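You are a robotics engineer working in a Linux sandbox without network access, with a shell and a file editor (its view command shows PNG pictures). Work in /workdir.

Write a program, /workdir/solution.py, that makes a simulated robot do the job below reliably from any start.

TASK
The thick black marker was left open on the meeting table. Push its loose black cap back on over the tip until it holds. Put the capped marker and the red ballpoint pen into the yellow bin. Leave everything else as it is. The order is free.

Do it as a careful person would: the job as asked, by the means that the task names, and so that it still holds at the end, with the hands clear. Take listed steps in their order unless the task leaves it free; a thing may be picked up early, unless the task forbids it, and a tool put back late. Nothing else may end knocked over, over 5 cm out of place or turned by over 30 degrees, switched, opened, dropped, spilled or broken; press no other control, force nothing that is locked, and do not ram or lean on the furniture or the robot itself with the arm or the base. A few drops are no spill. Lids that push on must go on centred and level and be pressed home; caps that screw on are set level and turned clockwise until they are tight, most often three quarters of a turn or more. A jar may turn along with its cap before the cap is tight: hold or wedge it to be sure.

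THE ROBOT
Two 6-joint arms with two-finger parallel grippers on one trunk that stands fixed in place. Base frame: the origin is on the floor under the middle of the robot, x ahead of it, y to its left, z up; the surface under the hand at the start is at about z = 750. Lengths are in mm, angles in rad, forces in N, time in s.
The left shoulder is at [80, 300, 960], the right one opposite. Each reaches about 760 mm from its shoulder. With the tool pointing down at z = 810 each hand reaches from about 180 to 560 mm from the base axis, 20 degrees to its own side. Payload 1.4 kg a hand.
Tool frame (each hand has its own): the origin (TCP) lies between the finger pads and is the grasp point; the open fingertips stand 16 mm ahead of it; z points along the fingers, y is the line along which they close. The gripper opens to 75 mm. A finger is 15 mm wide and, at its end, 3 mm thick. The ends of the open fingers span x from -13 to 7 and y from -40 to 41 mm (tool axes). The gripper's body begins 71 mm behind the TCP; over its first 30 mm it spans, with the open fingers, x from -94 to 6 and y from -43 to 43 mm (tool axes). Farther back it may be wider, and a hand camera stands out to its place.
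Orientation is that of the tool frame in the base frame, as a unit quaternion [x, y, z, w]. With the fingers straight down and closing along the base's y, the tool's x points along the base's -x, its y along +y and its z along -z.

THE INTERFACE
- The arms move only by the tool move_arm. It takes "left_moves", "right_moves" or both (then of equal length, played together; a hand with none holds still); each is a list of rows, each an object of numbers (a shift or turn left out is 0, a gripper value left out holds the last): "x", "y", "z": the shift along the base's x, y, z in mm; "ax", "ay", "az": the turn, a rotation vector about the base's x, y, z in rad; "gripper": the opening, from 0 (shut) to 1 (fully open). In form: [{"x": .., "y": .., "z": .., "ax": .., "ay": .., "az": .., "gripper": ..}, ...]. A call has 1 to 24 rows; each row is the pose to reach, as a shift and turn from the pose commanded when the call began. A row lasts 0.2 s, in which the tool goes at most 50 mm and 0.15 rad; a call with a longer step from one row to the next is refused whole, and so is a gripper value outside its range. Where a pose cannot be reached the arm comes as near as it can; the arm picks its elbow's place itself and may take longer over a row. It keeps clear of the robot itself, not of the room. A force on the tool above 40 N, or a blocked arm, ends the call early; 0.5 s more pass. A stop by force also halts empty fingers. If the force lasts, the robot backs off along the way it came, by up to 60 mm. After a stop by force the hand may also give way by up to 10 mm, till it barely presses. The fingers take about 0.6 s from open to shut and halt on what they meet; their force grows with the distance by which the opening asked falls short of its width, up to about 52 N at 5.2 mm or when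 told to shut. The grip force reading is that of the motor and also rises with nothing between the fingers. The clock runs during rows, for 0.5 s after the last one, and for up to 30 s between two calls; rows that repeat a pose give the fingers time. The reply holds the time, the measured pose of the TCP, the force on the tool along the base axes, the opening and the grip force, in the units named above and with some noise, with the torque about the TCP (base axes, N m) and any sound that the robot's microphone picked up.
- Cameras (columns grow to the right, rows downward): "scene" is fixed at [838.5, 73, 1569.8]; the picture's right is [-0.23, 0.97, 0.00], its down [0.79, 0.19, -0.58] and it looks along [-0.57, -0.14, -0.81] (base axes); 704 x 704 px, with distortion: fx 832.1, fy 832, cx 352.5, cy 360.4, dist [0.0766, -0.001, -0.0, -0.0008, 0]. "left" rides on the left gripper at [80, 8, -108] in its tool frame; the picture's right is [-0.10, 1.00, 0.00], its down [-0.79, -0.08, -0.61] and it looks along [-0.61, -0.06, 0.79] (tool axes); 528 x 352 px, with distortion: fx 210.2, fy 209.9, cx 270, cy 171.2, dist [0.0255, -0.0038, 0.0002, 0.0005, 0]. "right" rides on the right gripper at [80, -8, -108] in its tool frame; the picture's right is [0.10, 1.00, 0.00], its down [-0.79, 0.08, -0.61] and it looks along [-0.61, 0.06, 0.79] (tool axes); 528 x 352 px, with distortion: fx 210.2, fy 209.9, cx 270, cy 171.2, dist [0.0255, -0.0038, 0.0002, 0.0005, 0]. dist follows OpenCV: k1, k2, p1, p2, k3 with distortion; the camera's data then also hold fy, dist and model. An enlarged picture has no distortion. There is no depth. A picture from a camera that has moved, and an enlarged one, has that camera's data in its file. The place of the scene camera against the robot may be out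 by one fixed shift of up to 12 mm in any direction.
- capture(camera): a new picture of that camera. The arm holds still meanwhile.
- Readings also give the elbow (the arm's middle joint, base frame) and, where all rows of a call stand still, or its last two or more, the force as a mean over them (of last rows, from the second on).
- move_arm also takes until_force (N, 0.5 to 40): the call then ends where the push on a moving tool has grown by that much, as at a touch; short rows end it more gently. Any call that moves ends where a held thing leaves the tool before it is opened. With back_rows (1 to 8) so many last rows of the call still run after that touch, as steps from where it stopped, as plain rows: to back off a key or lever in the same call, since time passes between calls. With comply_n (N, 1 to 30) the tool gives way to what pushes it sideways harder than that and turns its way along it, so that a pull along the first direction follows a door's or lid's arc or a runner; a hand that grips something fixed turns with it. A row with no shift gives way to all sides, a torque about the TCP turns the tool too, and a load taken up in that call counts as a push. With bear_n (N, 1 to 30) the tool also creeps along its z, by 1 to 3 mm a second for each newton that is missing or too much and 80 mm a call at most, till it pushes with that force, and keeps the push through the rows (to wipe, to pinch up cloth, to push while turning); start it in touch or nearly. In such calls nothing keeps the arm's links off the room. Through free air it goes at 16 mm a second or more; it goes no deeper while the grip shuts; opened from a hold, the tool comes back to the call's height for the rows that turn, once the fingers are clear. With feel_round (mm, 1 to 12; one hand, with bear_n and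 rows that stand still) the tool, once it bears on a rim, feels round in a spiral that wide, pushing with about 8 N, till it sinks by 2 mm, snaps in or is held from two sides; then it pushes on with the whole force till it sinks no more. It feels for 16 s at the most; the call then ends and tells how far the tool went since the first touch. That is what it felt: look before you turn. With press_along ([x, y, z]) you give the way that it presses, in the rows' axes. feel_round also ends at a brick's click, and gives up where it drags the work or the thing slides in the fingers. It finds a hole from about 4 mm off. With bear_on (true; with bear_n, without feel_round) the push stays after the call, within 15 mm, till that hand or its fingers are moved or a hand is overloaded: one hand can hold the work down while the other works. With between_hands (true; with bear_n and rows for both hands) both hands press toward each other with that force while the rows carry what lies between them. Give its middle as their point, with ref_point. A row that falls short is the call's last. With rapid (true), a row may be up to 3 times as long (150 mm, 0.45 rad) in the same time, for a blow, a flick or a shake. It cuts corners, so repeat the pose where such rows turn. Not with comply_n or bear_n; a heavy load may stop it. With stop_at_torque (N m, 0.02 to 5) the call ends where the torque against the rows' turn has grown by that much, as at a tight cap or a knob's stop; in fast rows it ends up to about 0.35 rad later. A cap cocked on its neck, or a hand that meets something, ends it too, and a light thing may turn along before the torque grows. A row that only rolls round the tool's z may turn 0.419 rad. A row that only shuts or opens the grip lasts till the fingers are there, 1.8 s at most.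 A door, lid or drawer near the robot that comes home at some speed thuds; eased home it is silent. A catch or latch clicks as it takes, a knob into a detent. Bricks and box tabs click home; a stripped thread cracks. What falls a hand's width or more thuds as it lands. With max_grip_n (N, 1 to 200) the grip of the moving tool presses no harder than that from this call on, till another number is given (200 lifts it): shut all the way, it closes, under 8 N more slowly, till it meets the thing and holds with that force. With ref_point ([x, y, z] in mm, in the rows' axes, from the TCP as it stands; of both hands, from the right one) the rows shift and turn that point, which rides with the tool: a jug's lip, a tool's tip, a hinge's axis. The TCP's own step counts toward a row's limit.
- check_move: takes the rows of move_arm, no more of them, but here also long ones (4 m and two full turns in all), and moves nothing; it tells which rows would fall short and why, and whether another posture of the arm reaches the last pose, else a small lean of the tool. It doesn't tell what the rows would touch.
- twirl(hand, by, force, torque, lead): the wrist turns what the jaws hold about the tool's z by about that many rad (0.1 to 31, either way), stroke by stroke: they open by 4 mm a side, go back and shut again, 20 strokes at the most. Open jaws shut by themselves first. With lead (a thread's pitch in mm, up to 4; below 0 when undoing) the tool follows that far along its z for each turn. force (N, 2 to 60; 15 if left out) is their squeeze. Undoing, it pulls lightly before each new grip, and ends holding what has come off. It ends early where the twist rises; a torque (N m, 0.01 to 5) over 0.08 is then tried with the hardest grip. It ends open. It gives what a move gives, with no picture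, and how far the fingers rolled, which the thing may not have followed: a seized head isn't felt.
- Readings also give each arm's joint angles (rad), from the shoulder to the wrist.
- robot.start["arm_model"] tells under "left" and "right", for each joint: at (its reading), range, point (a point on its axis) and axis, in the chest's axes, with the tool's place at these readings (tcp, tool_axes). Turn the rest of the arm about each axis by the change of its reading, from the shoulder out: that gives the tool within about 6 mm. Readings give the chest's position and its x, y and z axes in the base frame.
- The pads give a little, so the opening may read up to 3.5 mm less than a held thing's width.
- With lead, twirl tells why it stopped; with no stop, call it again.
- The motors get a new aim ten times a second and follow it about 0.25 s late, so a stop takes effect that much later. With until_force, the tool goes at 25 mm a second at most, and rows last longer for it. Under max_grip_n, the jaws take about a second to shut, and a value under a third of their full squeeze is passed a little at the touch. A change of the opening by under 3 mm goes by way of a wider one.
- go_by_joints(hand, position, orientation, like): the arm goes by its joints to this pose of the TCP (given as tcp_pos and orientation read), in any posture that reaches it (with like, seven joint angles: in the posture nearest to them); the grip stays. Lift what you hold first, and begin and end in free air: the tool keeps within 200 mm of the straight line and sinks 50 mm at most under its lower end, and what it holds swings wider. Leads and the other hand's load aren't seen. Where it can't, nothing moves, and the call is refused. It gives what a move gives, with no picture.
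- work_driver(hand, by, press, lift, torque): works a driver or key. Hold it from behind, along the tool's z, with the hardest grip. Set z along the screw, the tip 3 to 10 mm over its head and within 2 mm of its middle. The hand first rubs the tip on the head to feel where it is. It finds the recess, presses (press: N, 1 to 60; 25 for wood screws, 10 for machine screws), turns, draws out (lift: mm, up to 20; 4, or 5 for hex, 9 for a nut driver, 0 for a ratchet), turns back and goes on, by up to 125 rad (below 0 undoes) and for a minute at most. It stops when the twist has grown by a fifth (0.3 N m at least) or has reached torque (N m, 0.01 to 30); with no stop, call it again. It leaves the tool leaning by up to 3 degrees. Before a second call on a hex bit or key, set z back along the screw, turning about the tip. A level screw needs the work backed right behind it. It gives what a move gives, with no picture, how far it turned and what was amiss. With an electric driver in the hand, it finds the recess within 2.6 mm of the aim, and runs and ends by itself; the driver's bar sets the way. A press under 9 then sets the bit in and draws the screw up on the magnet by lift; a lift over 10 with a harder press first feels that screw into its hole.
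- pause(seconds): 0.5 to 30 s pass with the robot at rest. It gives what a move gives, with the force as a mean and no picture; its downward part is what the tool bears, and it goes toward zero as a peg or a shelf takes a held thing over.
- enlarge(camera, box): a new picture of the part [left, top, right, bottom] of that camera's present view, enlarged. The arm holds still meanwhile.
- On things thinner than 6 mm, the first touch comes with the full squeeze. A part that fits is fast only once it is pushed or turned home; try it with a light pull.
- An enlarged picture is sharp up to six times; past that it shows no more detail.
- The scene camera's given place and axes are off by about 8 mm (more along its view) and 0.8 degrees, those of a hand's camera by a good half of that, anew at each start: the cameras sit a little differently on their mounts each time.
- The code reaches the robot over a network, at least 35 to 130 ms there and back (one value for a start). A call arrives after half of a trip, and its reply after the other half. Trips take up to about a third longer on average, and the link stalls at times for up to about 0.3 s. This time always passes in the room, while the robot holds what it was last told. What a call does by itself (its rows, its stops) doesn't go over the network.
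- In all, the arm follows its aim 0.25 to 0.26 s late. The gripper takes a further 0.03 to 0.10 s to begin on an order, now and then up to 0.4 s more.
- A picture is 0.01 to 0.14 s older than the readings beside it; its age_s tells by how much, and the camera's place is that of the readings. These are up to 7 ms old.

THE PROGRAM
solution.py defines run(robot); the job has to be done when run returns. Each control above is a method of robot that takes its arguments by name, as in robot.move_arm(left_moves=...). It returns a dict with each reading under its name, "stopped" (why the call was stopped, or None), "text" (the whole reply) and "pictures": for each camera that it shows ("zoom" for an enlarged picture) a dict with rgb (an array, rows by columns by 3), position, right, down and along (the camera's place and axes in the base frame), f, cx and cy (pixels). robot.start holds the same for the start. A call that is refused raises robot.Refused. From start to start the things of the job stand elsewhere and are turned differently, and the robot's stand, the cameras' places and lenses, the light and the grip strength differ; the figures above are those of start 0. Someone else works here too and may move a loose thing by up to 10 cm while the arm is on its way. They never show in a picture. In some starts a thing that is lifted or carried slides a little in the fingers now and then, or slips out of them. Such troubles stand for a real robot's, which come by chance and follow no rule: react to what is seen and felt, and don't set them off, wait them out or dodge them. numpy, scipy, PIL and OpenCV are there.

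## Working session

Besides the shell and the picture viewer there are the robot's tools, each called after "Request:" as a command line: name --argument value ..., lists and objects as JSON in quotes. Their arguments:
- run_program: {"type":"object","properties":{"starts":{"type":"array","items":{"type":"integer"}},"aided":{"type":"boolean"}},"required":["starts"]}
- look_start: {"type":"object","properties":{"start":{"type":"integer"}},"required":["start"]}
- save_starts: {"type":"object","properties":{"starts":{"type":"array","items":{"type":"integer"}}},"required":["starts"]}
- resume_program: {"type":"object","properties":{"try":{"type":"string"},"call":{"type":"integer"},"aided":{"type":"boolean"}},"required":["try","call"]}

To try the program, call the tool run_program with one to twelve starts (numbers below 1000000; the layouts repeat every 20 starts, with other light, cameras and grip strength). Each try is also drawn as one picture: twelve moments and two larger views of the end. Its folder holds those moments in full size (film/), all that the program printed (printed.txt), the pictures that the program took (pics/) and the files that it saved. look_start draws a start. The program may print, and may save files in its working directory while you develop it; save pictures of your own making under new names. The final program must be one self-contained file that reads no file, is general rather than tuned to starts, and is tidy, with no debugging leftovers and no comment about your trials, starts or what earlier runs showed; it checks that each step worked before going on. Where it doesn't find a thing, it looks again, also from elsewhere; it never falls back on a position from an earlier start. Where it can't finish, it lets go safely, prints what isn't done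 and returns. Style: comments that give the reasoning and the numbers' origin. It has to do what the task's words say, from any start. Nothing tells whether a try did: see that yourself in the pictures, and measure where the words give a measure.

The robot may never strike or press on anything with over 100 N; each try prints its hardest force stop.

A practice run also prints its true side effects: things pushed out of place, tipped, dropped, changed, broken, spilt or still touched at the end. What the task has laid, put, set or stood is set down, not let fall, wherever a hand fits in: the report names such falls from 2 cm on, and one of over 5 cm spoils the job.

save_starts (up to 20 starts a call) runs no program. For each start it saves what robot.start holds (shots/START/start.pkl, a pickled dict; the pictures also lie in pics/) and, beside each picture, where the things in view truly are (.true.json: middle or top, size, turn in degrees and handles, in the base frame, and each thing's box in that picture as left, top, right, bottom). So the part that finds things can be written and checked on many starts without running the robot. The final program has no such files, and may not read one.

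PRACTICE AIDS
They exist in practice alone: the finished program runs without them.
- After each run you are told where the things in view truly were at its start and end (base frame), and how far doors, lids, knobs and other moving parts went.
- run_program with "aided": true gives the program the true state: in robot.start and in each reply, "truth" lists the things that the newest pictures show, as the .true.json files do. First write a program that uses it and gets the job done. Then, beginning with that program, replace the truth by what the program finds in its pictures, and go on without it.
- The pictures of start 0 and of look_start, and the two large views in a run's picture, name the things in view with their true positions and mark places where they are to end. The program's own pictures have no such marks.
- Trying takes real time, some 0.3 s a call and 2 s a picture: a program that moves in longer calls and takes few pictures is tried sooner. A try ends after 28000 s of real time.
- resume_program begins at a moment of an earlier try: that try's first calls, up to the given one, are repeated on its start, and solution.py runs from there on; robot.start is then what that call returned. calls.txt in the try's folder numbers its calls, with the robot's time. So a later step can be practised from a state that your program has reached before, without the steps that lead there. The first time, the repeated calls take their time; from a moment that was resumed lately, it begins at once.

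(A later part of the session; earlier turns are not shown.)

```bash
cd /workdir && wc -l src/*.py && cat src/60_plans.py
```

```text
  133 src/10_geometry.py
   82 src/20_shapes.py
  266 src/30_vision.py
  167 src/35_search.py
  112 src/40_arms.py
  278 src/50_rig.py
  212 src/60_plans.py
  163 src/70_join.py
  364 src/80_job.py
 1777 total


# ---------------------------------------------------------------- choosing grasps and places

SPREAD = 26.0  # how much wider than a thing the fingers come down on it
LET_GO = 14.0  # and how much wider they open to leave it
NOBODY = np.zeros((0, 3)), np.zeros(0)


class Option:
    """A way to hold a thing. limit is the clearance that it leaves later on, cost how unwelcome it is (mm)."""

    def __init__(self, hand, grasp, cost, limit=np.inf):
        self.hand, self.grasp, self.cost, self.limit = hand, grasp, cost, limit


def lying_grasp(shape, at, backward, lean):
    """A lying thing in tool axes, when the fingertips stand on the ground astride its place at."""
    R = hand_over(np.pi * backward, lean)
    return Pose(((at - R[0] @ PAD), 0, -(TIP_CORNERS @ R[2]).min() - shape.radius), R).inverse()


def standing_grasp(lean, roll):
    """The standing cap in tool axes: the pads cover its upper half, and 18 mm at its mouth stay in view."""
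    return pose_along((PAD[0], 0, 13.5), (np.sin(lean), 0, np.cos(lean)), Y) * Pose(R=turn(roll * X))


def any_options(item, hands):
    if is_standing(item.pose):
        # Leaning gives the hand's own camera a side view of what comes up to the cap's mouth.
        return [Option(hand, standing_grasp(rad(lean), roll), abs(lean - 20) / 5)
                for hand in hands for lean in (0, 10, 20, 30) for roll in np.arange(24) * np.pi / 12]
    return [Option(hand, lying_grasp(item.shape, share * item.shape.ends[1], backward, rad(lean)),
                   abs(lean) / 10 + 8 * abs(share))
            for hand in hands for share in (0, -0.3, 0.3, -0.6, 0.6) for backward in (0, 1)
            for lean in (0, 15, 28, -15, -28)]


def joining_options(item, hand):
    """Grasps that leave nib or mouth free, on the side of the hand's camera and within its view."""
    if is_standing(item.pose):
        return any_options(item, [hand])
    at = -5 if item.shape is CAP else SHOULDER - 19
    return [Option(hand, lying_grasp(item.shape, at, 0, rad(lean)), abs(lean - 22) / 3) for lean in (10, 16, 22, 28)]


def binning_options(rig, item, others):
    """Grasps with the clearance that each leaves in the bin. Held near its end, a thing adds to the arm's reach."""
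    options = []
    stations = (15, 38) if item.shape is PEN else (15, 38, 53)  # beyond 45 mm the pen is a cone
    for hand, at, lean in itertools.product(rig.hands, stations, rad([-35, -25, -15, 0, 15])):
        limit = place_in_bin(rig, hand, item, lying_grasp(item.shape, at, 0, lean), others, 4)[1]
        options += [Option(hand, lying_grasp(item.shape, at * (1 - 2 * backward), backward, lean),
                           (at / 28) ** 2 + abs(lean) * 3, limit) for backward in (0, 1)]
    least = np.clip(max(each.limit for each in options) - 2, 0, ENOUGH)
    return [each for each in options if each.limit >= least]


def way_out(tools, inside):
    """The shift that takes a hand at work into free air: up from the table, or along itself out of the bin."""
    z = tools.R[..., 2]
    return 135 * z / np.minimum(z[..., 2:], -0.5) if inside else 55 * Z + 0 * z


def work_room(rig, hand, tools, gap, load, inside):
    """The clearance of a hand at work at these poses, and on its way there."""
    tools = Pose(tools.p.reshape(-1, 3), tools.R.reshape(-1, 3, 3))
    out = way_out(tools, inside)
    room = 100 * np.minimum(hand.spare(tools), hand.spare(tools.shifted(out)))
    for share in (0, 0.3, 0.6, 0.85) if inside else (0, 1):
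        fair = room > -12  # what is hopeless needs no closer look
        if fair.any():
            there = rig.room(hand, tools[fair].shifted(share * out[fair]), gap, load, low=True)
            room[fair] = np.minimum(room[fair], there)
    return room


def option_room(rig, item, option, poses, inside=False):
    gap = 2 * item.shape.radius + SPREAD
    return work_room(rig, option.hand, poses * option.grasp.inverse(), gap, None, inside)


def option_merit(option, room):
    both = np.minimum(room, option.limit)
    return np.minimum(both, AMPLE) + 0.05 * np.minimum(room, 60) + 20 * (both >= ENOUGH) - option.cost


def best_option(rig, item, options):
    """The option that suits the item where it lies, or None if none leaves enough clearance."""
    rooms = [option_room(rig, item, each, item.pose, in_bin(item.pose.p, rig.bin))[0] for each in options]
    fair = [(option_merit(each, room) - 0.004 * np.linalg.norm(item.pose.p - each.hand.home.p), each)
            for each, room in zip(options, rooms) if room >= ENOUGH]
    return max(fair, key=lambda each: each[0])[1] if fair else None


def place_in_bin(rig, hand, item, grasp, others, rounds=12):
    """The best pose for a held thing on the bin's floor and the clearance there, by a narrowing random search."""
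    shape = item.shape
    # The first thing goes to one side, so that the second finds room beside it.
    taken = np.vstack([each.pose(thing_balls(each.shape)[:, :3]) for each in others] or [rig.bin([-9, 0, 8])])

    def rate(values):
        x, y, heading, tip, slope = values.T
        R = turn_about(Z, heading) @ turn_about(Y, slope) @ turn_about(X, tip)
        # One end meets the floor first, or, with the hand tipped sideways, one finger.
        fall = np.maximum(70 * np.abs(np.sin(slope)), 11 * np.abs(tip))
        poses = rig.bin * Pose(np.column_stack([x, y, BIN_FLOOR + shape.radius + fall]), R)
        tools = poses * grasp.inverse()
        room = work_room(rig, hand, tools, 2 * shape.radius + LET_GO, (shape, grasp), True)
        apart = cdist(poses(thing_balls(shape)[:, :3]).reshape(-1, 3), taken).reshape(len(x), -1).min(1)
        effort = 0.01 * np.linalg.norm(tools.p - hand.pose.p, axis=1)
        effort += np.linalg.norm(turn_vector(tools.R @ hand.pose.R.T), axis=1)
        merit = np.minimum(room, 20) + 2 * np.minimum(room - ENOUGH - 2, 0) + 0.15 * np.minimum(apart, 30) - effort
        # Coming down by under 20 mm still counts as being set down; more is only for a bin at the limit of reach.
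        return poses, room, merit - 0.25 * fall - 0.8 * np.maximum(fall - 12, 0) - 100 * (fall > 30)

    random = np.random.default_rng(0)
    spread = np.array([50, 40, np.pi, 0.6, 0.3])
    values = random.uniform(-1, 1, (400 * rounds, 5)) * spread
    for k in range(rounds):
        best = values[np.argsort(-rate(values)[2])[:25]]
        scatter = random.normal(size=(400, 5)) * np.minimum(spread, [50, 40, 1, 1, 0.3]) * 0.3 * 0.1 ** (k / rounds)
        values = np.vstack([best, np.repeat(best, 16, 0) + scatter])
    poses, room, merit = rate(values)
    return poses[merit.argmax()], room[merit.argmax()]


def place_on_table(rig, hand, clutter, options):
    """A free place on the table for what a hand holds, from which one of the options can take it."""
    item, standing = hand.item, is_standing(hand.item.pose)
    x, y, heading = lattice(np.arange(290, 470, 30), span(240, 40), np.arange(18) * np.pi / 9).T
    poses = resting(item.shape, x, y, heading, standing)
    body = poses(thing_balls(item.shape)[:, :3])
    free = np.minimum(bin_distance(body, rig.bin, False) - 15, box_distance(body * [1, 1, 0], PLATE * [1, 1, 0]) - 30)
    free = np.minimum(free, cdist(body.reshape(-1, 3), clutter).min(1, initial=99).reshape(free.shape)).min(1)
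    poses, free = poses[free > 20], free[free > 20]
    if not len(free):
        raise Setback(f"there is no free place for the {item.name}")
    tools = poses * hand.grasp.inverse()
    room = work_room(rig, hand, tools, 2 * item.shape.radius + LET_GO, None, False)
    merit = np.minimum(room, AMPLE + 10) + 100 * (room >= ENOUGH) + 0.4 * np.minimum(free, 60)
    if options:  # the thing will not land quite as planned, so ask for some clearance more
        merit += 2 * np.max([option_merit(each, option_room(rig, item, each, poses) - 12) for each in options], 0)
    merit -= 0.04 * np.linalg.norm(tools.p - hand.pose.p, axis=1) + rig.random.uniform(0, 3, len(merit))
    return poses[np.argmax(merit - 2 * np.linalg.norm(turn_vector(tools.R @ hand.pose.R.T), axis=1))]


def outlook(rig, place, distance, slant, shunned):
    """The hand and pose from which a place is seen over the fingertips, about slant rad from straight above.

    Glare and shadows change with the camera's place, so it keeps away from where it has just been.
    """
    heading, lean, more = lattice(np.arange(24) * np.pi / 12, rad([-12, 0, 15, 30, 42]), (0, 50, 100, 160)).T
    R = hand_over(heading, lean)
    tools = Pose(place - rotate(R, np.column_stack([0 * more + 20, 0 * more, distance + more])), R)
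    best = []
    for hand in rig.hands:
        sight = (tools * hand.mount).p - place
        room = rig.room(hand, tools, OPEN, hand.load)
        merit = (np.minimum(room, AMPLE + 10) - 25 * np.abs(np.arccos(unit(sight)[:, 2]) - slant) - 0.05 * more
                 - 0.01 * np.linalg.norm(tools.p - hand.home.p, axis=1) - 25 * bool(hand.item)
                 - 2 * np.linalg.norm(turn_vector(R @ hand.pose.R.T), axis=1) + rig.random.uniform(0, 3, len(more)))
        for before in shunned:
            merit -= 10 * (np.linalg.norm(place + sight - before, axis=1) < 90)
        if rig.bin:  # its walls must not stand in the way
            beam = place + np.linspace(0.1, 0.7, 7)[:, None, None] * sight
            merit += 0.4 * np.minimum(bin_distance(beam, rig.bin, True).min(0), 40)
        merit[room < ENOUGH + 7] = -np.inf
        best.append((merit.max(), hand, tools[merit.argmax()]))
    merit, hand, pose = max(best, key=lambda each: each[0])
    return (hand, pose) if merit > -np.inf else None


def meeting_pose(rig, holder, capper, shunned):
    """Poses of the two tools in which nib and mouth face each other, 35 mm short of the seat.

    Each camera is exact only across the plane that holds it and its own hand's part, so the two planes
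    must be about square to each other. Both cameras need the table behind the black parts.
    """
    x, y, z, heading, slope = lattice((290, 330, 370), span(120, 60), (850, 880, 915, 960),
                                      -SIDE[holder.name] * np.pi / 2 + span(1.2, 0.3), rad([-10, 5, 20, 35, 50])).T
    frames = Pose(np.column_stack([x, y, z]), turn_about(Z, heading) @ turn_about(Y, -slope))
    rolls = Pose(R=turn_about(X, np.arange(18) * np.pi / 9))
    tools, merits, planes = [], [], []
    for hand, seat in ((holder, Pose(-NIB * X)), (capper, Pose(MOUTH * X, turn(np.pi * Z)))):
        around = rolls * seat * hand.grasp.inverse()
        poses = frames[:, None] * around
        sight = unit(frames.p[:, None] - (poses * hand.mount).p)
        behind = frames.p[:, None] + sight * ((z - TABLE)[:, None] / np.maximum(-sight[..., 2], 0.01))[..., None]
        merit = (-0.3 * np.maximum(270 - behind[..., 0], 0) - 40 * np.maximum(sight[..., 2] + 0.6, 0)
                 - 0.1 * np.maximum(np.linalg.norm(behind - (380, 0, TABLE), axis=-1) - 250, 0))
        spare = hand.arm.solve(poses)[1]
        fair = (spare > 0.15) & (merit > -40)
        room = rig.room(hand, poses[fair], hand.gap, hand.load, other=NOBODY)
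        merit[fair] += np.minimum(room, AMPLE + 5) + 10 * np.minimum(spare[fair], 0.6) - 100 * (room < ENOUGH + 7)
        if hand is capper:  # it has to make up for both hands' errors, which takes it up to 50 mm off the plan
            merit[fair] += 0.6 * np.minimum(room, 65)
        tools.append(poses)
        merits.append(np.where(fair, merit, -np.inf))
        planes.append(unit((around * hand.mount).p[:, 1:]))
    askew = np.abs(planes[0] @ planes[1].T)
    merit = merits[0][:, :, None] + merits[1][:, None] - np.where(askew < 0.45, 15 * askew, np.inf)
    merit -= 0.06 * (z - TABLE)[:, None, None]  # what slips should not fall far
    for frame in shunned:
        merit -= 15 * (np.linalg.norm(frames.p + 100 * frames.axis - frame(100 * X), axis=1) < 70)[:, None, None]
    for best in np.argsort(-merit, axis=None)[:300]:
        n, i, j = np.unravel_index(best, merit.shape)
        other = holder.balls(tools[0][n, i], holder.gap, None)[:2]
        way = tools[1][n, j].shifted(np.array([[-35], [0], [60]]) * frames.axis[n])
        if merit[n, i, j] > -100 and rig.room(capper, way, 45.0, other=other).min() > ENOUGH:
            return frames[n], tools[0][n, i], tools[1][n, j]
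    raise Setback("the hands cannot meet")
```

```bash
cd /workdir && cat src/80_job.py
```

```text
# ---------------------------------------------------------------- the job

SURE = 0.8  # score of a thing's outline from close by; what only looks like it stays under this
PATIENCE = 10  # setbacks after which a step is given up
# Places to look at when the scene camera does not show a thing; each look covers about 250 mm.
SEARCH = [np.array([x, y, TABLE]) for x, y in ((350, 0), (350, 200), (350, -200), (260, 100), (260, -100),
                                               (520, 220), (520, -260), (320, 400), (320, -400), (560, 0))]


def ends_of(shape, pose):
    return pose(np.outer(shape.ends, X))


class Job(Rig):
    def __init__(self, robot):
        super().__init__(robot)
        self.pen, self.marker, self.cap = Item("pen", PEN), Item("marker", MARKER), Item("cap", CAP)
        self.bin_is_known = False
        self.bin_in_scene = None
        self.clutter = None
        self.put_in = []  # what has been seen lying in the bin
        self.outlooks, self.meetings = [], []  # where cameras have looked from and hands have met

    def holder_of(self, item):
        return next((hand for hand in self.hands if hand.item is item), None)

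    def go(self, hand, goal, gap=None):
        self.park(self.other(hand))
        self.travel(hand, goal, gap)

    def overlook(self, place, distance=110.0, slant=0.0):
        """Bring a hand's camera over a place. Gives that hand, or None if neither can get there."""
        choice = outlook(self, place, distance, slant, self.outlooks[-4:])
        if choice is None:
            return None
        hand, pose = choice
        self.outlooks.append((pose * hand.mount).p)
        self.go(hand, pose, None if hand.item else OPEN)
        return hand

    # ---- the bin

    def find_bin(self):
        """The scene camera places the bin to about 40 mm only; a hand's camera then looks from close by."""
        for hand in self.hands:
            self.park(hand)
        scene = self.look_at_table()
        rough = spot_bin(scene)
        from_scene = rough is not None and rough.score > 0.6
        if not from_scene:
            self.bin = None
            for place in SEARCH:
                rough = spot_bin(self.look_at_table(self.overlook(place + 150 * X, 260)))
                if rough and rough.score > 0.6 and rough.seen > 0.5:
                    break
            else:
                raise Setback("the bin is not to be seen")
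        self.bin = rough.pose
        hand = self.overlook(self.bin.p + 60 * Z, 190)
        if not (hand and self.measure_bin(hand, 45)):
            raise Setback("the bin is not where it seemed to be")
        self.bin_is_known, self.bin_in_scene = True, None
        if from_scene:  # so that the scene camera's hints agree with the hands from now on
            self.scene = self.scene.shifted(self.bin.p - rough.pose.p)
            scene.position = scene.pivot = self.scene.p
            self.bin_in_scene = rough.seeming.shifted(self.bin.p - rough.pose.p)
        if self.clutter is None:
            self.clutter = spot_clutter(scene)

    def measure_bin(self, hand, slack):
        """Where the bin lies as this hand has it. The bin stands level, so a lean that shows is the hand's."""
        view = self.look_at_table(hand)
        found = None
        for tilt in ((0, 0), turn_vector(hand.tilt)[:2]):
            rough = fit_on_table(view, BIN, self.bin, slack, 0.1, slack / 5, tilt=tilt)
            found = best_fit([found, rough and fit_on_table(view, BIN, rough.pose, 9, 0.04, 3.0, tilt=rough.tilt)])
        if not found or found.score < 0.6 or found.seen < 0.2:
            return False
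        self.bin, hand.tilt = found.pose, turn((*found.tilt, 0))
        return True

    def check_bin(self):
        """Someone may have moved the bin since it was measured."""
        if self.bin_in_scene is None:
            return
        found = fit_on_table(self.look_at_table(), BIN, self.bin_in_scene, 12, 0.04, 4.0)
        if found and found.seen > 0.25 and (found.score < 0.5 or found.seeming.off(self.bin_in_scene)[0] > 12):
            self.bin_is_known = False
            raise Setback("the bin has been moved")

    # ---- finding things

    def table_view(self, hand, item, place, at=None, margin=0.0):
        """A picture in which to look for the item near place: without the bin and the other things."""
        view = self.look_at_table(hand, at, margin)
        if place is not None and in_bin(place, self.bin):
            view.ground += BIN_FLOOR
            camera = self.bin.inverse()(view.position)
            view.hide([self.bin(wall) for outward, wall in BIN_WALLS if camera @ outward > (wall @ outward).min()], 2)
        else:
            view.hide([self.bin(part) for part in BIN.parts], 3)
        if item is self.cap and self.marker.pose and not self.holder_of(self.marker):
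            view.hide([self.marker.pose(part) for part in MARKER.parts + MARKER.blank], 6)
        return view

    def likely_places(self, item):
        """Where a thing was last, where the scene camera sees its like, and then all over."""
        last = [item.pose.p * [1, 1, 0] + TABLE * Z] if item.pose else []
        yield from last
        for hand in self.hands:
            self.park(hand)
        self.check_bin()
        yield from [found.pose.p for found in spot(self.table_view(None, item, None), item.shape)[:3]
                    if found.score > 0.65]
        yield from sorted(SEARCH + [self.bin.p], key=lambda place: sum(np.linalg.norm(place - p) for p in last))

    def find(self, item):
        for hand in self.hands:  # a hand that has just let go of it is well placed
            if item.pose and not hand.item and np.linalg.norm(hand.pose.p - item.pose.p) < 190 \
                    and hand.pose.off(hand.home)[0] > 20 and self.confirm(hand, item, item.pose):
                return
        # From straight above, the standing cap shows only its shiny top; from 45 degrees it looks like a lying one.
        slant = rad(27) if item is self.cap else 0.0
        visited = []
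        for place in self.likely_places(item):
            for _ in range(2):  # a second look follows up what the first shows farther off
                if place is None or sum(np.linalg.norm(place - before) < 40 for before in visited) > 1:
                    break
                visited.append(place)
                hand, lead = self.overlook(place, slant=slant), None
                for found in spot(self.table_view(hand, item, place), item.shape)[:3] if hand else ():
                    if np.linalg.norm(found.pose.p - place) < 75:
                        if found.score > 0.6 and self.confirm(hand, item, found.pose):
                            return
                    elif lead is None and found.score > SURE - 0.05:
                        lead = found.pose.p
                place = lead
        item.pose = None
        raise Setback(f"the {item.name} is not to be found")

    def confirm(self, hand, item, guess):
        """An enlarged picture tells whether it is the thing, which way round it lies, and whether the cap is still on."""
        view = self.table_view(hand, item, guess.p, ends_of(item.shape, guess), 30)
        guesses = [(found.pose, found.tilt) for found in spot(view, item.shape, (guess.p, 40))[:3]] + [(guess, (0, 0))]
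        end_for_end = Pose(sum(item.shape.ends) * X, turn(np.pi * Z))
        guesses += [(pose * end_for_end, tilt) for pose, tilt in guesses if not is_standing(pose)]
        fits = [fit_on_table(view, item.shape, pose, *((18, 0) if is_standing(pose) else (3, 0.04)), 1.5, 1, tilt)
                for pose, tilt in guesses]
        fits = [found for found in fits if found and found.seen > 0.55 and right_colour(view, item.shape, found)]
        # In doubt the cap stands: fingers that take it so pass over a lying one, but would crush down on a standing one.
        best = max(fits, key=lambda found: found.score + 0.05 * is_standing(found.pose), default=None)
        if best and item.shape is CAPPED:
            bare = fit_on_table(view, MARKER, best.pose, 6, 0.04, 1.5, tilt=best.tilt)
            if bare.seen > 0.9 and bare.score > max(best.score + 0.1, 0.92):  # the cone must truly show
                item.shape, item.pose = MARKER, bare.pose
                raise Setback("the cap has come off")
        # In the bin, walls and neighbours spoil the outline, and nothing lies there that could be mistaken.
        if best is None or best.score < SURE - 0.2 * in_bin(best.pose.p, self.bin) - 0.08 * (item is self.cap):
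            return False
        item.pose = best.pose
        return True

    def track(self, hand, item, slack, last=None):
        """Look again at a thing that the hand is coming down on."""
        view = self.table_view(hand, item, item.pose.p, ends_of(item.shape, item.pose), slack + 14)
        swing = 0 if is_standing(item.pose) else slack / 150
        found = fit_on_table(view, item.shape, item.pose, slack, swing, 1.0 + slack / 12,
                             tilt=last.tilt if last else (0, 0))
        if found is None or found.score < SURE - 0.14 or found.seen < 0.25:
            raise Setback(f"the {item.name} is no longer where it was")
        item.pose = found.pose
        return found

    # ---- taking up and setting down

    def pick(self, item, option):
        hand, standing, inside = option.hand, is_standing(item.pose), in_bin(item.pose.p, self.bin)

        def goal(share=0.0):
            tool = item.pose * option.grasp.inverse()
            return tool.shifted(share * way_out(tool, inside))

        self.go(hand, goal(1.0), 2 * item.shape.radius + SPREAD)
        self.check_bin()
        seen = self.track(hand, item, 35)  # the two hands' readings of one place differ by up to 30 mm
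        if option_room(self, item, option, item.pose, inside)[0] < ENOUGH - 4:
            raise Setback(f"the hand has no room at the {item.name}")
        # A last look from just over the thing: 24 mm is the height of the marker, or of the cap's held half.
        self.settle(hand, goal((34 if standing else 24) / way_out(hand.pose, inside)[2]), within=3.0)
        seen = self.track(hand, item, 10, seen)
        if standing:
            self.settle(hand, goal(), within=2.0, step=8.0)
            seen = self.track(hand, item, 6, seen)
            self.settle(hand, goal(), within=2.0, step=8.0)
        else:
            self.touch_down(hand, goal())
        grasp = hand.pose.inverse() * seen.seeming
        self.shut(hand)
        # The pads give, so the opening reads up to 3.5 mm less than the width; a clip adds 4 mm.
        if not -3.5 < hand.gap - 2 * item.shape.radius < 5:
            raise Setback(f"the fingers did not close on the {item.name}")
        # Closing centres the thing between the pads.
        pad = PAD - across(PAD - grasp.p, grasp.axis)
        hand.item = item
        hand.grasp = grasp.turned(turn_onto(grasp.axis, unit(grasp.axis * [1, 0, 1])), pad).shifted(-pad[1] * Y)
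        self.clutter = self.clutter[cdist(self.clutter, item.pose(thing_balls(item.shape)[:, :3])).min(1) > 35]
        self.send(hand, [hand.pose.shifted(way_out(hand.pose, inside))], 12.0)
        self.check_grasp(hand)

    def let_go(self, hand, out):
        """Open a little and leave by the shift out; straight up at first, or the fingertips drag the light bin."""
        item, hand.item = hand.item, None
        pose = hand.held
        heading = heading_of(pose.R[:, 1] if is_standing(pose) else pose.axis)
        ground = TABLE + BIN_FLOOR * in_bin(pose.p, self.bin)
        item.pose = resting(item.shape, *pose.p[:2], heading, is_standing(pose), ground)
        self.grip(hand, hand.gap + LET_GO)
        self.send(hand, [hand.pose.shifted(d) for d in (4 * Z, 9 * Z, 14 * Z, 4 * Z + 0.25 * out, out)], 22.0)

    def lay_down(self, hand, options=()):
        """Set what a hand holds on the table, so that one of the options can take it up again."""
        lying = [each.pose(thing_balls(each.shape)[:, :3]) for each in (self.pen, self.marker, self.cap)
                 if each.pose and not self.holder_of(each)]
        pose = place_on_table(self, hand, np.vstack([self.clutter] + lying), options)
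        goal = pose * hand.grasp.inverse()
        self.go(hand, goal.shifted(way_out(goal, False)))
        self.check_bin()
        self.check_grasp(hand)
        self.touch_down(hand, pose * hand.grasp.inverse())
        self.let_go(hand, way_out(goal, False))

    def fetch(self, item, wanted):
        """Take up a thing just found in one of the wanted grasps; if none suits how it lies, lay it otherwise."""
        option = best_option(self, item, wanted)
        free = [hand for hand in self.hands if not hand.item]
        taken = option or best_option(self, item, any_options(item, free)) or best_option(
            self, item, any_options(item, self.hands))
        if taken is None:
            raise Setback(f"no hand can get at the {item.name}")
        if taken.hand.item:
            self.lay_down(taken.hand)
        self.pick(item, taken)
        if option is None:
            self.lay_down(taken.hand, wanted)

    # ---- the steps of the job; each is called till its aim is reached

    def put_away(self, item):
        if not self.holder_of(item):
            self.find(item)
            if in_bin(item.pose.p, self.bin):
                self.put_in.append(item)
            else:
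                self.fetch(item, binning_options(self, item, self.put_in))
            return
        hand = self.holder_of(item)
        pose, room = place_in_bin(self, hand, item, hand.grasp, self.put_in)
        if room < max(ENOUGH + 2 - 3 * item.regrasps, 2):
            options = binning_options(self, item, self.put_in)
            if max((each.limit for each in options), default=0) > room + 3 or room < 2:
                item.regrasps += 1
                return self.lay_down(hand, options)
        goal, inside = pose * hand.grasp.inverse(), self.bin.inverse() * pose
        self.go(hand, goal.turned(hand.tilt, goal.p).shifted(way_out(goal, True)))
        self.check_bin()
        self.check_grasp(hand)
        if not self.measure_bin(hand, 30):
            self.bin_is_known = False
            raise Setback("the bin is no longer where it was")
        goal = self.bin * inside * hand.grasp.inverse()
        if work_room(self, hand, goal, hand.gap + LET_GO, hand.load, True)[0] < min(room - 2, ENOUGH):
            return  # bin, hand or grasp are not as planned for
        out, goal = way_out(goal, True), goal.turned(hand.tilt, goal.p)
        self.settle(hand, goal.shifted(out), within=4.0)
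        self.send(hand, [goal.shifted(0.5 * out)], 20.0)
        self.touch_down(hand, goal)
        self.let_go(hand, out)

    def put_cap_on(self):
        holder, capper = self.holder_of(self.marker), self.holder_of(self.cap)
        if not holder:
            self.find(self.marker)
            hand = self.other(capper) if capper else self.hands[int(self.marker.pose.p[1] < 0)]
            return self.fetch(self.marker, joining_options(self.marker, hand))
        if not capper:
            self.find(self.cap)
            return self.fetch(self.cap, joining_options(self.cap, self.other(holder)))
        if len(self.meetings) >= 3 * (1 + self.cap.regrasps):  # perhaps the cap sits badly in the fingers
            self.cap.regrasps += 1
            return self.lay_down(capper, joining_options(self.cap, capper))
        frame, hold, bring = meeting_pose(self, holder, capper, self.meetings)
        self.meetings.append(frame)
        self.go(holder, hold)
        self.settle(holder, hold, within=4.0)
        joining = Joining(self, holder, capper)
        self.travel(capper, bring.shifted(60 * frame.axis))
        self.check_grasp(holder)
        try:
            joining.line_up()
            if not (joining.push_home() and joining.holds()):
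                raise Setback("the cap has not snapped on")
        except Setback:
            joining.withdraw(40 - joining.errors()[0])
            raise
        capper.item = self.cap.pose = None
        self.marker.shape = CAPPED
        self.grip(capper, 45.0)
        joining.withdraw(50)
        self.park(capper)
        self.check_grasp(holder)

    def recover(self):
        """Bring hands that were at work back into free air."""
        for hand in self.hands:
            if not hand.item and hand.gap < 25:
                self.grip(hand, 30.0)
            inside = self.bin is not None and in_bin(hand.pose.p, self.bin)
            height = TABLE + (150 if inside or not self.bin_is_known else 70) - hand.pose.p[2]
            if height > 20:
                out = way_out(hand.pose, inside)
                self.send(hand, [hand.pose.shifted(out * height / out[2])], 20.0)

    def open_steps(self):
        steps = {}
        if self.pen not in self.put_in:
            steps["the pen is not in the bin"] = lambda: self.put_away(self.pen)
        if self.marker.shape is MARKER:
            steps["the cap is not on the marker"] = self.put_cap_on
        elif self.marker not in self.put_in:
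            steps["the marker is not in the bin"] = lambda: self.put_away(self.marker)
        return steps

    def attempt(self, action):
        try:
            action()
        except (Setback, self.robot.Refused) as setback:
            print(f"Setback: {setback}.")
            return False
        return True

    def work(self):
        tries, fine = collections.Counter(), True
        while True:
            name, step = next(((name, step) for name, step in self.open_steps().items() if tries[name] < PATIENCE),
                              (None, None))
            if name is None:
                break
            fine = ((fine or self.attempt(self.recover)) and (self.bin_is_known or self.attempt(self.find_bin))
                    and self.attempt(step))
            tries[name] += 0.4 if fine else 1  # so that a step which goes round in circles ends too
        self.attempt(self.recover)
        for hand in self.hands:
            for _ in range(3):
                if hand.item:
                    self.attempt(lambda: self.lay_down(hand))
            self.attempt(lambda: self.park(hand))
        for name in self.open_steps():
            print(f"Not done: {name}.")


def run(robot):
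    Job(robot).work()
```

```bash
cd /workdir && cat src/10_geometry.py src/20_shapes.py src/40_arms.py
```

```text
import collections
import itertools

import cv2
import numpy as np
from scipy.spatial.distance import cdist
from scipy.spatial.transform import Rotation

X, Y, Z = np.eye(3)
rad = np.radians
TABLE = 750.0  # height of the table top, as given


# ---------------------------------------------------------------- geometry

def unit(v):
    v = np.asarray(v, float)
    return v / np.maximum(np.linalg.norm(v, axis=-1, keepdims=True), 1e-9)


def turn(w):
    """The rotation matrix of a rotation vector, or a stack of them."""
    w = np.asarray(w, float)
    if w.ndim == 1:
        return cv2.Rodrigues(w.reshape(3, 1))[0]
    return Rotation.from_rotvec(w.reshape(-1, 3)).as_matrix().reshape(w.shape + (3,))


def turn_about(axis, angle):
    return turn(np.asarray(angle, float)[..., None] * axis)


def rotate(R, v):
    return (R @ np.asarray(v, float)[..., None])[..., 0]


def turn_vector(R):
    return Rotation.from_matrix(R).as_rotvec()


def turn_onto(a, b):
    """The smallest rotation that takes direction a onto direction b."""
    return turn(unit(np.cross(a, b)) * np.arctan2(np.linalg.norm(np.cross(a, b)), np.dot(a, b)))


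def level(heading):
    return np.stack([np.cos(heading), np.sin(heading), 0.0 * heading], -1)


def heading_of(v):
    return np.arctan2(v[..., 1], v[..., 0])


def wrap(angle):
    return (angle + np.pi) % (2 * np.pi) - np.pi


def across(v, axis):
    """The part of v that is square to the unit vector axis."""
    return v - axis * np.dot(v, axis)


def lattice(*axes):
    return np.array(list(itertools.product(*axes)), float)


def box(xs, ys, zs):
    return lattice(xs, ys, zs)


def span(half, step):
    n = int(round(half / step))
    return np.arange(-n, n + 1) * step


class Pose:
    """A rigid placement, or a stack of them. Calling it maps points; a * b chains two."""

    def __init__(self, p=(0, 0, 0), R=None):
        self.p = np.array(p, float)
        self.R = np.eye(3) if R is None else np.array(R, float)
        if self.p.ndim > 1 or self.R.ndim > 2:
            stack = np.broadcast_shapes(self.p.shape[:-1], self.R.shape[:-2])
            self.p, self.R = np.broadcast_to(self.p, stack + (3,)), np.broadcast_to(self.R, stack + (3, 3))

    def __call__(self, points):
        points = np.asarray(points, float)
        return points @ self.R.swapaxes(-1, -2) + (self.p[..., None, :] if points.ndim > 1 else self.p)

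    def __mul__(self, other):
        return Pose(self.p + rotate(self.R, other.p), self.R @ other.R)

    def __getitem__(self, index):
        return Pose(self.p[index], self.R[index])

    def inverse(self):
        back = self.R.swapaxes(-1, -2)
        return Pose(-rotate(back, self.p), back)

    def shifted(self, d):
        return Pose(self.p + d, self.R)

    def turned(self, R, about):
        return Pose(about + rotate(R, self.p - about), R @ self.R)

    def toward(self, other, share):
        w = turn_vector(other.R @ self.R.T)
        return Pose(self.p + share * (other.p - self.p), turn(share * w) @ self.R)

    def off(self, other):
        """Distance (mm) and angle (rad) to another pose."""
        return np.linalg.norm(other.p - self.p), np.linalg.norm(turn_vector(other.R @ self.R.T))

    @property
    def axis(self):
        """Pens, marker and cap have their length along their own x."""
        return self.R[..., 0]


def pose_along(p, axis, side):
    """A pose with its x along axis and its y as near to side as can be."""
    x = unit(axis)
    y = unit(across(np.asarray(side, float), x))
    return Pose(p, np.column_stack([x, y, np.cross(x, y)]))


def stack(poses):
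    return Pose([pose.p for pose in poses], [pose.R for pose in poses])


def angle_about(axis, a, b):
    """The angle from a to b, seen along axis."""
    return np.arctan2(np.cross(a, b) @ axis, (a * b).sum(-1) - (a @ axis) * (b @ axis))


# ---------------------------------------------------------------- shapes
# Sizes (mm) are measured in enlarged pictures. Each shape is a list of convex parts.

def lathe(*profile):
    """The corners of a round convex part along x, from (x, radius) pairs."""
    a = np.arange(24) * np.pi / 12
    return np.vstack([np.column_stack([np.full(24, x), r * np.cos(a), r * np.sin(a)]) for x, r in profile])


def slab(ys, *profile):
    """The corners of a flat convex part between two values of y, from (x, z) pairs."""
    return np.array([[x, y, z] for y in ys for x, z in profile], float)


class Shape:
    def __init__(self, colour, parts, blank=(), rings=(), ends=(0, 0), radius=0.0):
        self.colour = colour  # what sets it off from the table
        self.parts = list(parts)
        self.blank = list(blank)  # parts whose own outline cannot be relied on
        self.rings = rings  # (x, way to the bright side) of the label's borders
        self.ends, self.radius = ends, radius


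# Marker: x runs from the butt (-68) to the nib (68); the barrel ends in a shoulder at x = 33.
SHOULDER, NIB = 33.0, 68.0
BARREL = [lathe((-68, 7.0), (-67, 7.7), (-50.5, 7.7)), lathe((-5.9, 8.4), (SHOULDER, 8.4))]
LABEL = dict(blank=[lathe((-50.5, 8.4), (-5.9, 8.4))], rings=((-48.8, 1), (-5.9, -1)))
POINT = [lathe((SHOULDER, 6.6), (47.5, 6.6), (56, 3.7)), lathe((56, 3.7), (60, 3.3)),
         lathe((60, 2.4), (63.5, 2.4), (NIB, 1.0))]
MARKER = Shape("black", BARREL + POINT, ends=(-68, NIB), radius=8.4, **LABEL)
MARKER_FRONT = Shape("black", BARREL[1:] + POINT, LABEL["blank"], ends=(0, NIB), radius=8.4)
# Cap: x runs from the closed end (-21) to the mouth (21). Its thin clip is left out.
MOUTH = 21.0
CAP_BODY = lathe((-21, 7.6), (-19, 8.5), (-16, 9), (MOUTH, 9))
CAP = Shape("black", [CAP_BODY], ends=(-21, MOUTH), radius=9.0)
# Standing, it often mirrors the lamp in its flat top, and then the dark part ends at that disc.
SHINY_CAP = Shape("black", [lathe((-19.5, 8.5), (-16, 9), (MOUTH, 9))], blank=[lathe((-21.5, 9.3), (-19, 9.3))],
                  rings=((-20.3, -1),), ends=CAP.ends, radius=9.0)
# Seated, the cap's mouth rests on the shoulder.
CAPPED = Shape("black", BARREL + [CAP_BODY * [-1, 1, 1] + (SHOULDER + MOUTH) * X],
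               ends=(-68, SHOULDER + 2 * MOUTH), radius=8.4, **LABEL)
# Pen: x runs from the button to the tip.
PEN = Shape("red", [lathe((-65, 4.6), (13, 5.0), (47, 5.2), (65, 1.8)), lathe((-74, 2.8), (-65, 2.8))],
            ends=(-74, 65), radius=5.0)
# Bin: x runs toward its low front, z up from the table.
BIN_FLOOR = 6.0
BIN_SIDE = [slab((73, 76), (-101, 49), (-101, 95), (81, 95), (112, 49)),  # a wall and the two runs of its rim
            slab((73, 80), (-102, 95), (-102, 110), (79, 110), (81, 95)),
            slab((73, 80), (81, 95), (79, 110), (113, 60), (113, 49))]
BIN = Shape("yellow", [
    np.vstack([box((-101, 90), (-74, 74), (0,)), box((-101, 112), (-76, 76), (49,))]),  # up to the front's height
    box((109, 113), (-80, 80), (49, 60)), slab((-52, 52), (98, 25), (108, 25), (119, 45), (109, 45)),  # lip and label
    box((-101, -98), (-76, 76), (49, 110)),  # the back wall, then the hook on it
    box((-118, -101), (-77, 77), (107, 110)), box((-119, -101), (-67, 67), (93, 110)),
] + [part * [1, side, 1] for part in BIN_SIDE for side in (-1, 1)])
# What may hide its floor: the walls, each with the way that its outside faces.
BIN_WALLS = [(-X, box((-107, -101), (-80, 80), (0, 110))), (X, slab((-80, 80), (88, 0), (115, 47), (113, 60)))]
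BIN_WALLS += [(side * Y, slab((74 * side, 80 * side), (-107, 0), (-107, 110), (79, 110), (113, 60), (90, 0)))
              for side in (-1, 1)]

# The hand, in tool axes. A finger's y is counted outward from its pad.
FINGER_EDGE = np.array([[4.8, 16.1, -29.9], [5.1, 7.8, -10.4], [5.3, 3.0, 15.8], [5.9, 1.8, 16.0],
                        [4.5, 0, 16.9], [-8.1, 0, 15.8], [-31.8, 0, -18.6]])  # as its own camera sees it
FINGER = [np.vstack([FINGER_EDGE[1:6], [[-9, 3, 16], [5, 0, -10.4], [-26, 0, -10.4], [-26, 4, -10.4]]]),
          np.array([[5, 0, -10.4], [5.1, 7.8, -10.4], [-26, 0, -10.4], [-26, 4, -10.4], [5, 0, -71],
                    [5, 30, -60], [5, 30, -71], [-70, 0, -50], [-94, 0, -62], [-94, 12, -71]])]
PAD = np.array([-2.0, 0, 8])  # where the pads hold a lying thing
TIP_CORNERS = box((-9, 5), (0,), (16,))
PALM = [box((-94, 7), (-46, 46), (-92, -62)), box((-100, -12), (-34, 34), (-230, -92))]
CAMERA_AT = {"left": np.array([80, 8, -108.0]), "right": np.array([80, -8, -108.0])}
CAMERA_AXES = {"left": [[-0.0978, 0.9952, 0], [-0.7870, -0.0773, -0.6121], [-0.6092, -0.0599, 0.7908]],
               "right": [[0.0978, 0.9952, 0], [-0.7870, 0.0773, -0.6121], [-0.6092, 0.0599, 0.7908]]}


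def finger_points(points, gap, side):
    return (points + Y * gap / 2) * [1, side, 1]


def hand_parts(gap):
    return [finger_points(part, gap, side) for part in FINGER for side in (-1, 1)] + PALM


# ---------------------------------------------------------------- the arms and the room round them

MOVING_JOINTS = [0, 1, 3, 4, 5, 6]  # the third of the seven readings is a stand-in
# Friction makes each joint trail its order. This is how far (rad) it stays behind after turning back,
# fitted to some thousand moves; at the shoulder it amounts to 11 mm.
BACKLASH = np.array([0.006, 0.022, 0.016, 0.014, 0.010, 0.010])
SIDE = {"left": 1, "right": -1}
PLATE = box((-40, 178), (-420, 420), (825, 893))  # what the arms stand on, measured in the scene pictures
COLUMN = box((-35, 75), (-45, 45), (893, 1700))


class Arm:
    """Kinematics from the given arm model: a swivel, three parallel hinges, a side hinge and a roll."""

    def __init__(self, model, chest):
        self.at = np.array(model["at"])[MOVING_JOINTS]
        self.range = np.array(model["range"])[MOVING_JOINTS]
        self.axes = unit(np.array(model["axis"])[MOVING_JOINTS])
        self.points = np.array(model["point"])[MOVING_JOINTS] + chest
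        self.tool = Pose(np.array(model["tcp"]) + chest,
                         Rotation.from_matrix(np.array(model["tool_axes"]).T).as_matrix())
        # The last two axes meet in the wrist.
        self.wrist = self.points[5] + self.axes[5] * ((self.points[4] - self.points[5]) @ self.axes[5])

    def forward(self, joints):
        pose = Pose()
        for axis, point, angle in zip(self.axes, self.points, np.moveaxis(joints - self.at, -1, 0)):
            pose = pose * Pose().turned(turn_about(axis, angle), point)
        return pose * self.tool

    def solve(self, tool):
        """For tool poses: the joints, how far (rad) they stay from their limits, and balls that cover the arm."""
        swivel_axis, hinge, _, _, side_axis, roll_axis = self.axes
        foot, shoulder, elbow, knuckle, housing, _ = self.points
        wrist = tool(self.tool.inverse()(self.wrist))
        swivel = angle_about(swivel_axis, self.wrist - foot, wrist - foot)
        back = turn_about(swivel_axis, -swivel)
        rest = back @ tool.R @ self.tool.R.T
        pointing = rotate(rest, roll_axis)
        zero = np.arctan2(hinge @ roll_axis, hinge @ np.cross(side_axis, roll_axis))
        way = np.sign(np.cos(zero))
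        side = way * (np.arcsin(np.clip(pointing @ hinge, -1, 1)) - np.arcsin(hinge @ roll_axis))
        side_turn = turn_about(side_axis, side)
        pitch = angle_about(hinge, rotate(side_turn, roll_axis), pointing)
        pitch_turn = turn_about(hinge, pitch)
        roll = angle_about(roll_axis, side_axis, rotate((pitch_turn @ side_turn).swapaxes(-1, -2) @ rest, side_axis))
        goal = foot + rotate(back, wrist - foot) - rotate(pitch_turn, self.wrist - knuckle) - shoulder
        upper, fore = elbow - shoulder, knuckle - elbow
        a, b, c = np.linalg.norm(upper), np.linalg.norm(fore), np.linalg.norm(goal, axis=-1)
        bend = np.arccos(np.clip((c * c - a * a - b * b) / (2 * a * b), -1, 1)) - angle_about(hinge, upper, fore)
        lift = angle_about(hinge, upper + rotate(turn_about(hinge, bend), fore), goal)
        joints = self.at + wrap(np.stack([swivel, lift, bend, pitch - lift - bend, side, roll], -1))
        spare = np.minimum(joints - self.range[:, 0], self.range[:, 1] - joints).min(-1)
        spare = np.minimum(spare, (a + b - c) / 100)  # near full stretch, count 10 mm of reach as 0.1 rad
        elbow_now = shoulder + rotate(turn_about(hinge, lift), upper)
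        centres = [shoulder + 0 * goal, (shoulder + elbow_now) / 2]
        centres += [elbow_now + share * (shoulder + goal - elbow_now) for share in (0, 0.25, 0.5, 0.75, 1)]
        centres.append(shoulder + goal + rotate(pitch_turn, housing - knuckle))
        centres = np.stack(centres, -2) - foot
        return joints, spare, foot + centres @ back


ARM_RADII = np.array([60, 50, 55, 45, 45, 45, 50, 44.0])


def hand_balls(hand, gap):
    """Balls (x, y, z, radius; tool axes) that cover a hand. The first eight are the fingertips."""
    tips = [[x, y, z, 1.5] for x, y, z in ((5, 1.5, 14.5), (-9, 1.5, 14.5), (2, 3, 0), (-17, 2, 0))]
    finger = [[0, 5, -15, 5], [-28, 3, -15, 3], [0, 11, -30, 6], [-40, 3, -28, 4], [0, 18, -45, 7],
              [-58, 4, -42, 4], [0, 25, -62, 7], [-30, 12, -45, 6], [-88, 7, -62, 6], [-45, 18, -62, 7]]
    balls = [[x, side * (y + gap / 2), z, r] for x, y, z, r in tips + finger for side in (-1, 1)]
    balls += [[x, y, -81, 10] for x in np.linspace(-84, -4, 5) for y in np.linspace(-33, 33, 4)
              if abs(x + 44) > 30 or abs(y) > 30]
    balls += [[x, y, z, 3] for x in (-91, 3) for y in (-40, 40) for z in (-74, -88)]
    balls += [[-44, 0, z, 31] for z in (-105, -125, -145, -165)] + [[-88, 0, -112, 18]]
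    camera = CAMERA_AT[hand] + [7, 0, -9]  # a cube of 22 mm on a boom
    balls += [[*camera, 18]] + [[*(camera + share * ([-20, 0, -125] - camera)), 7] for share in np.arange(2, 9) / 9]
    return np.array(balls, float)


def thing_balls(shape):
    xs = np.linspace(shape.ends[0] + 5, shape.ends[1] - 5, 7)
    return np.column_stack([xs, 0 * xs, 0 * xs, 0 * xs + shape.radius])


def box_distance(points, corners):
    return np.linalg.norm(np.maximum(np.maximum(corners.min(0) - points, points - corners.max(0)), 0), axis=-1)


def bin_distance(points, bin_pose, enter):
    """Distance to the bin, which counts as solid unless the hand is to enter it. Overhangs reach the table."""
    x, y, z = np.moveaxis((points - bin_pose.p) @ bin_pose.R, -1, 0)
    top = np.maximum(z - 110, 0.81 * (x - 79) + 0.58 * (z - 110))  # the sides slope down to the low front
    gaps = np.stack([np.maximum(-120 - x, x - 120), np.abs(y) - 80, top])
    outside = np.linalg.norm(np.maximum(gaps, 0), axis=0) + np.minimum(gaps.max(0), 0)
    if not enter:
        return outside
    front = np.where(z < 58, 0.9 * (84 + 0.47 * np.maximum(z, 0) - x), np.hypot(111 - x, z - 58) * np.sign(111 - x))
    return np.maximum(outside, np.minimum(np.minimum(x + 101, 72 - np.abs(y)), front))


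def in_bin(point, bin_pose):
    x, y, _ = bin_pose.inverse()(point)
    return -103 < x < 110 and abs(y) < 75


def hand_over(heading, lean=0.0, tip=0.0):
    """Tool axes with the camera's side toward heading. Lean swings the fingers that way, tip swings them sideways."""
    down = np.diag([1.0, -1.0, -1.0])
    return turn_about(Z, heading) @ turn_about(X, tip) @ turn_about(Y, -np.asarray(lean)) @ down
```

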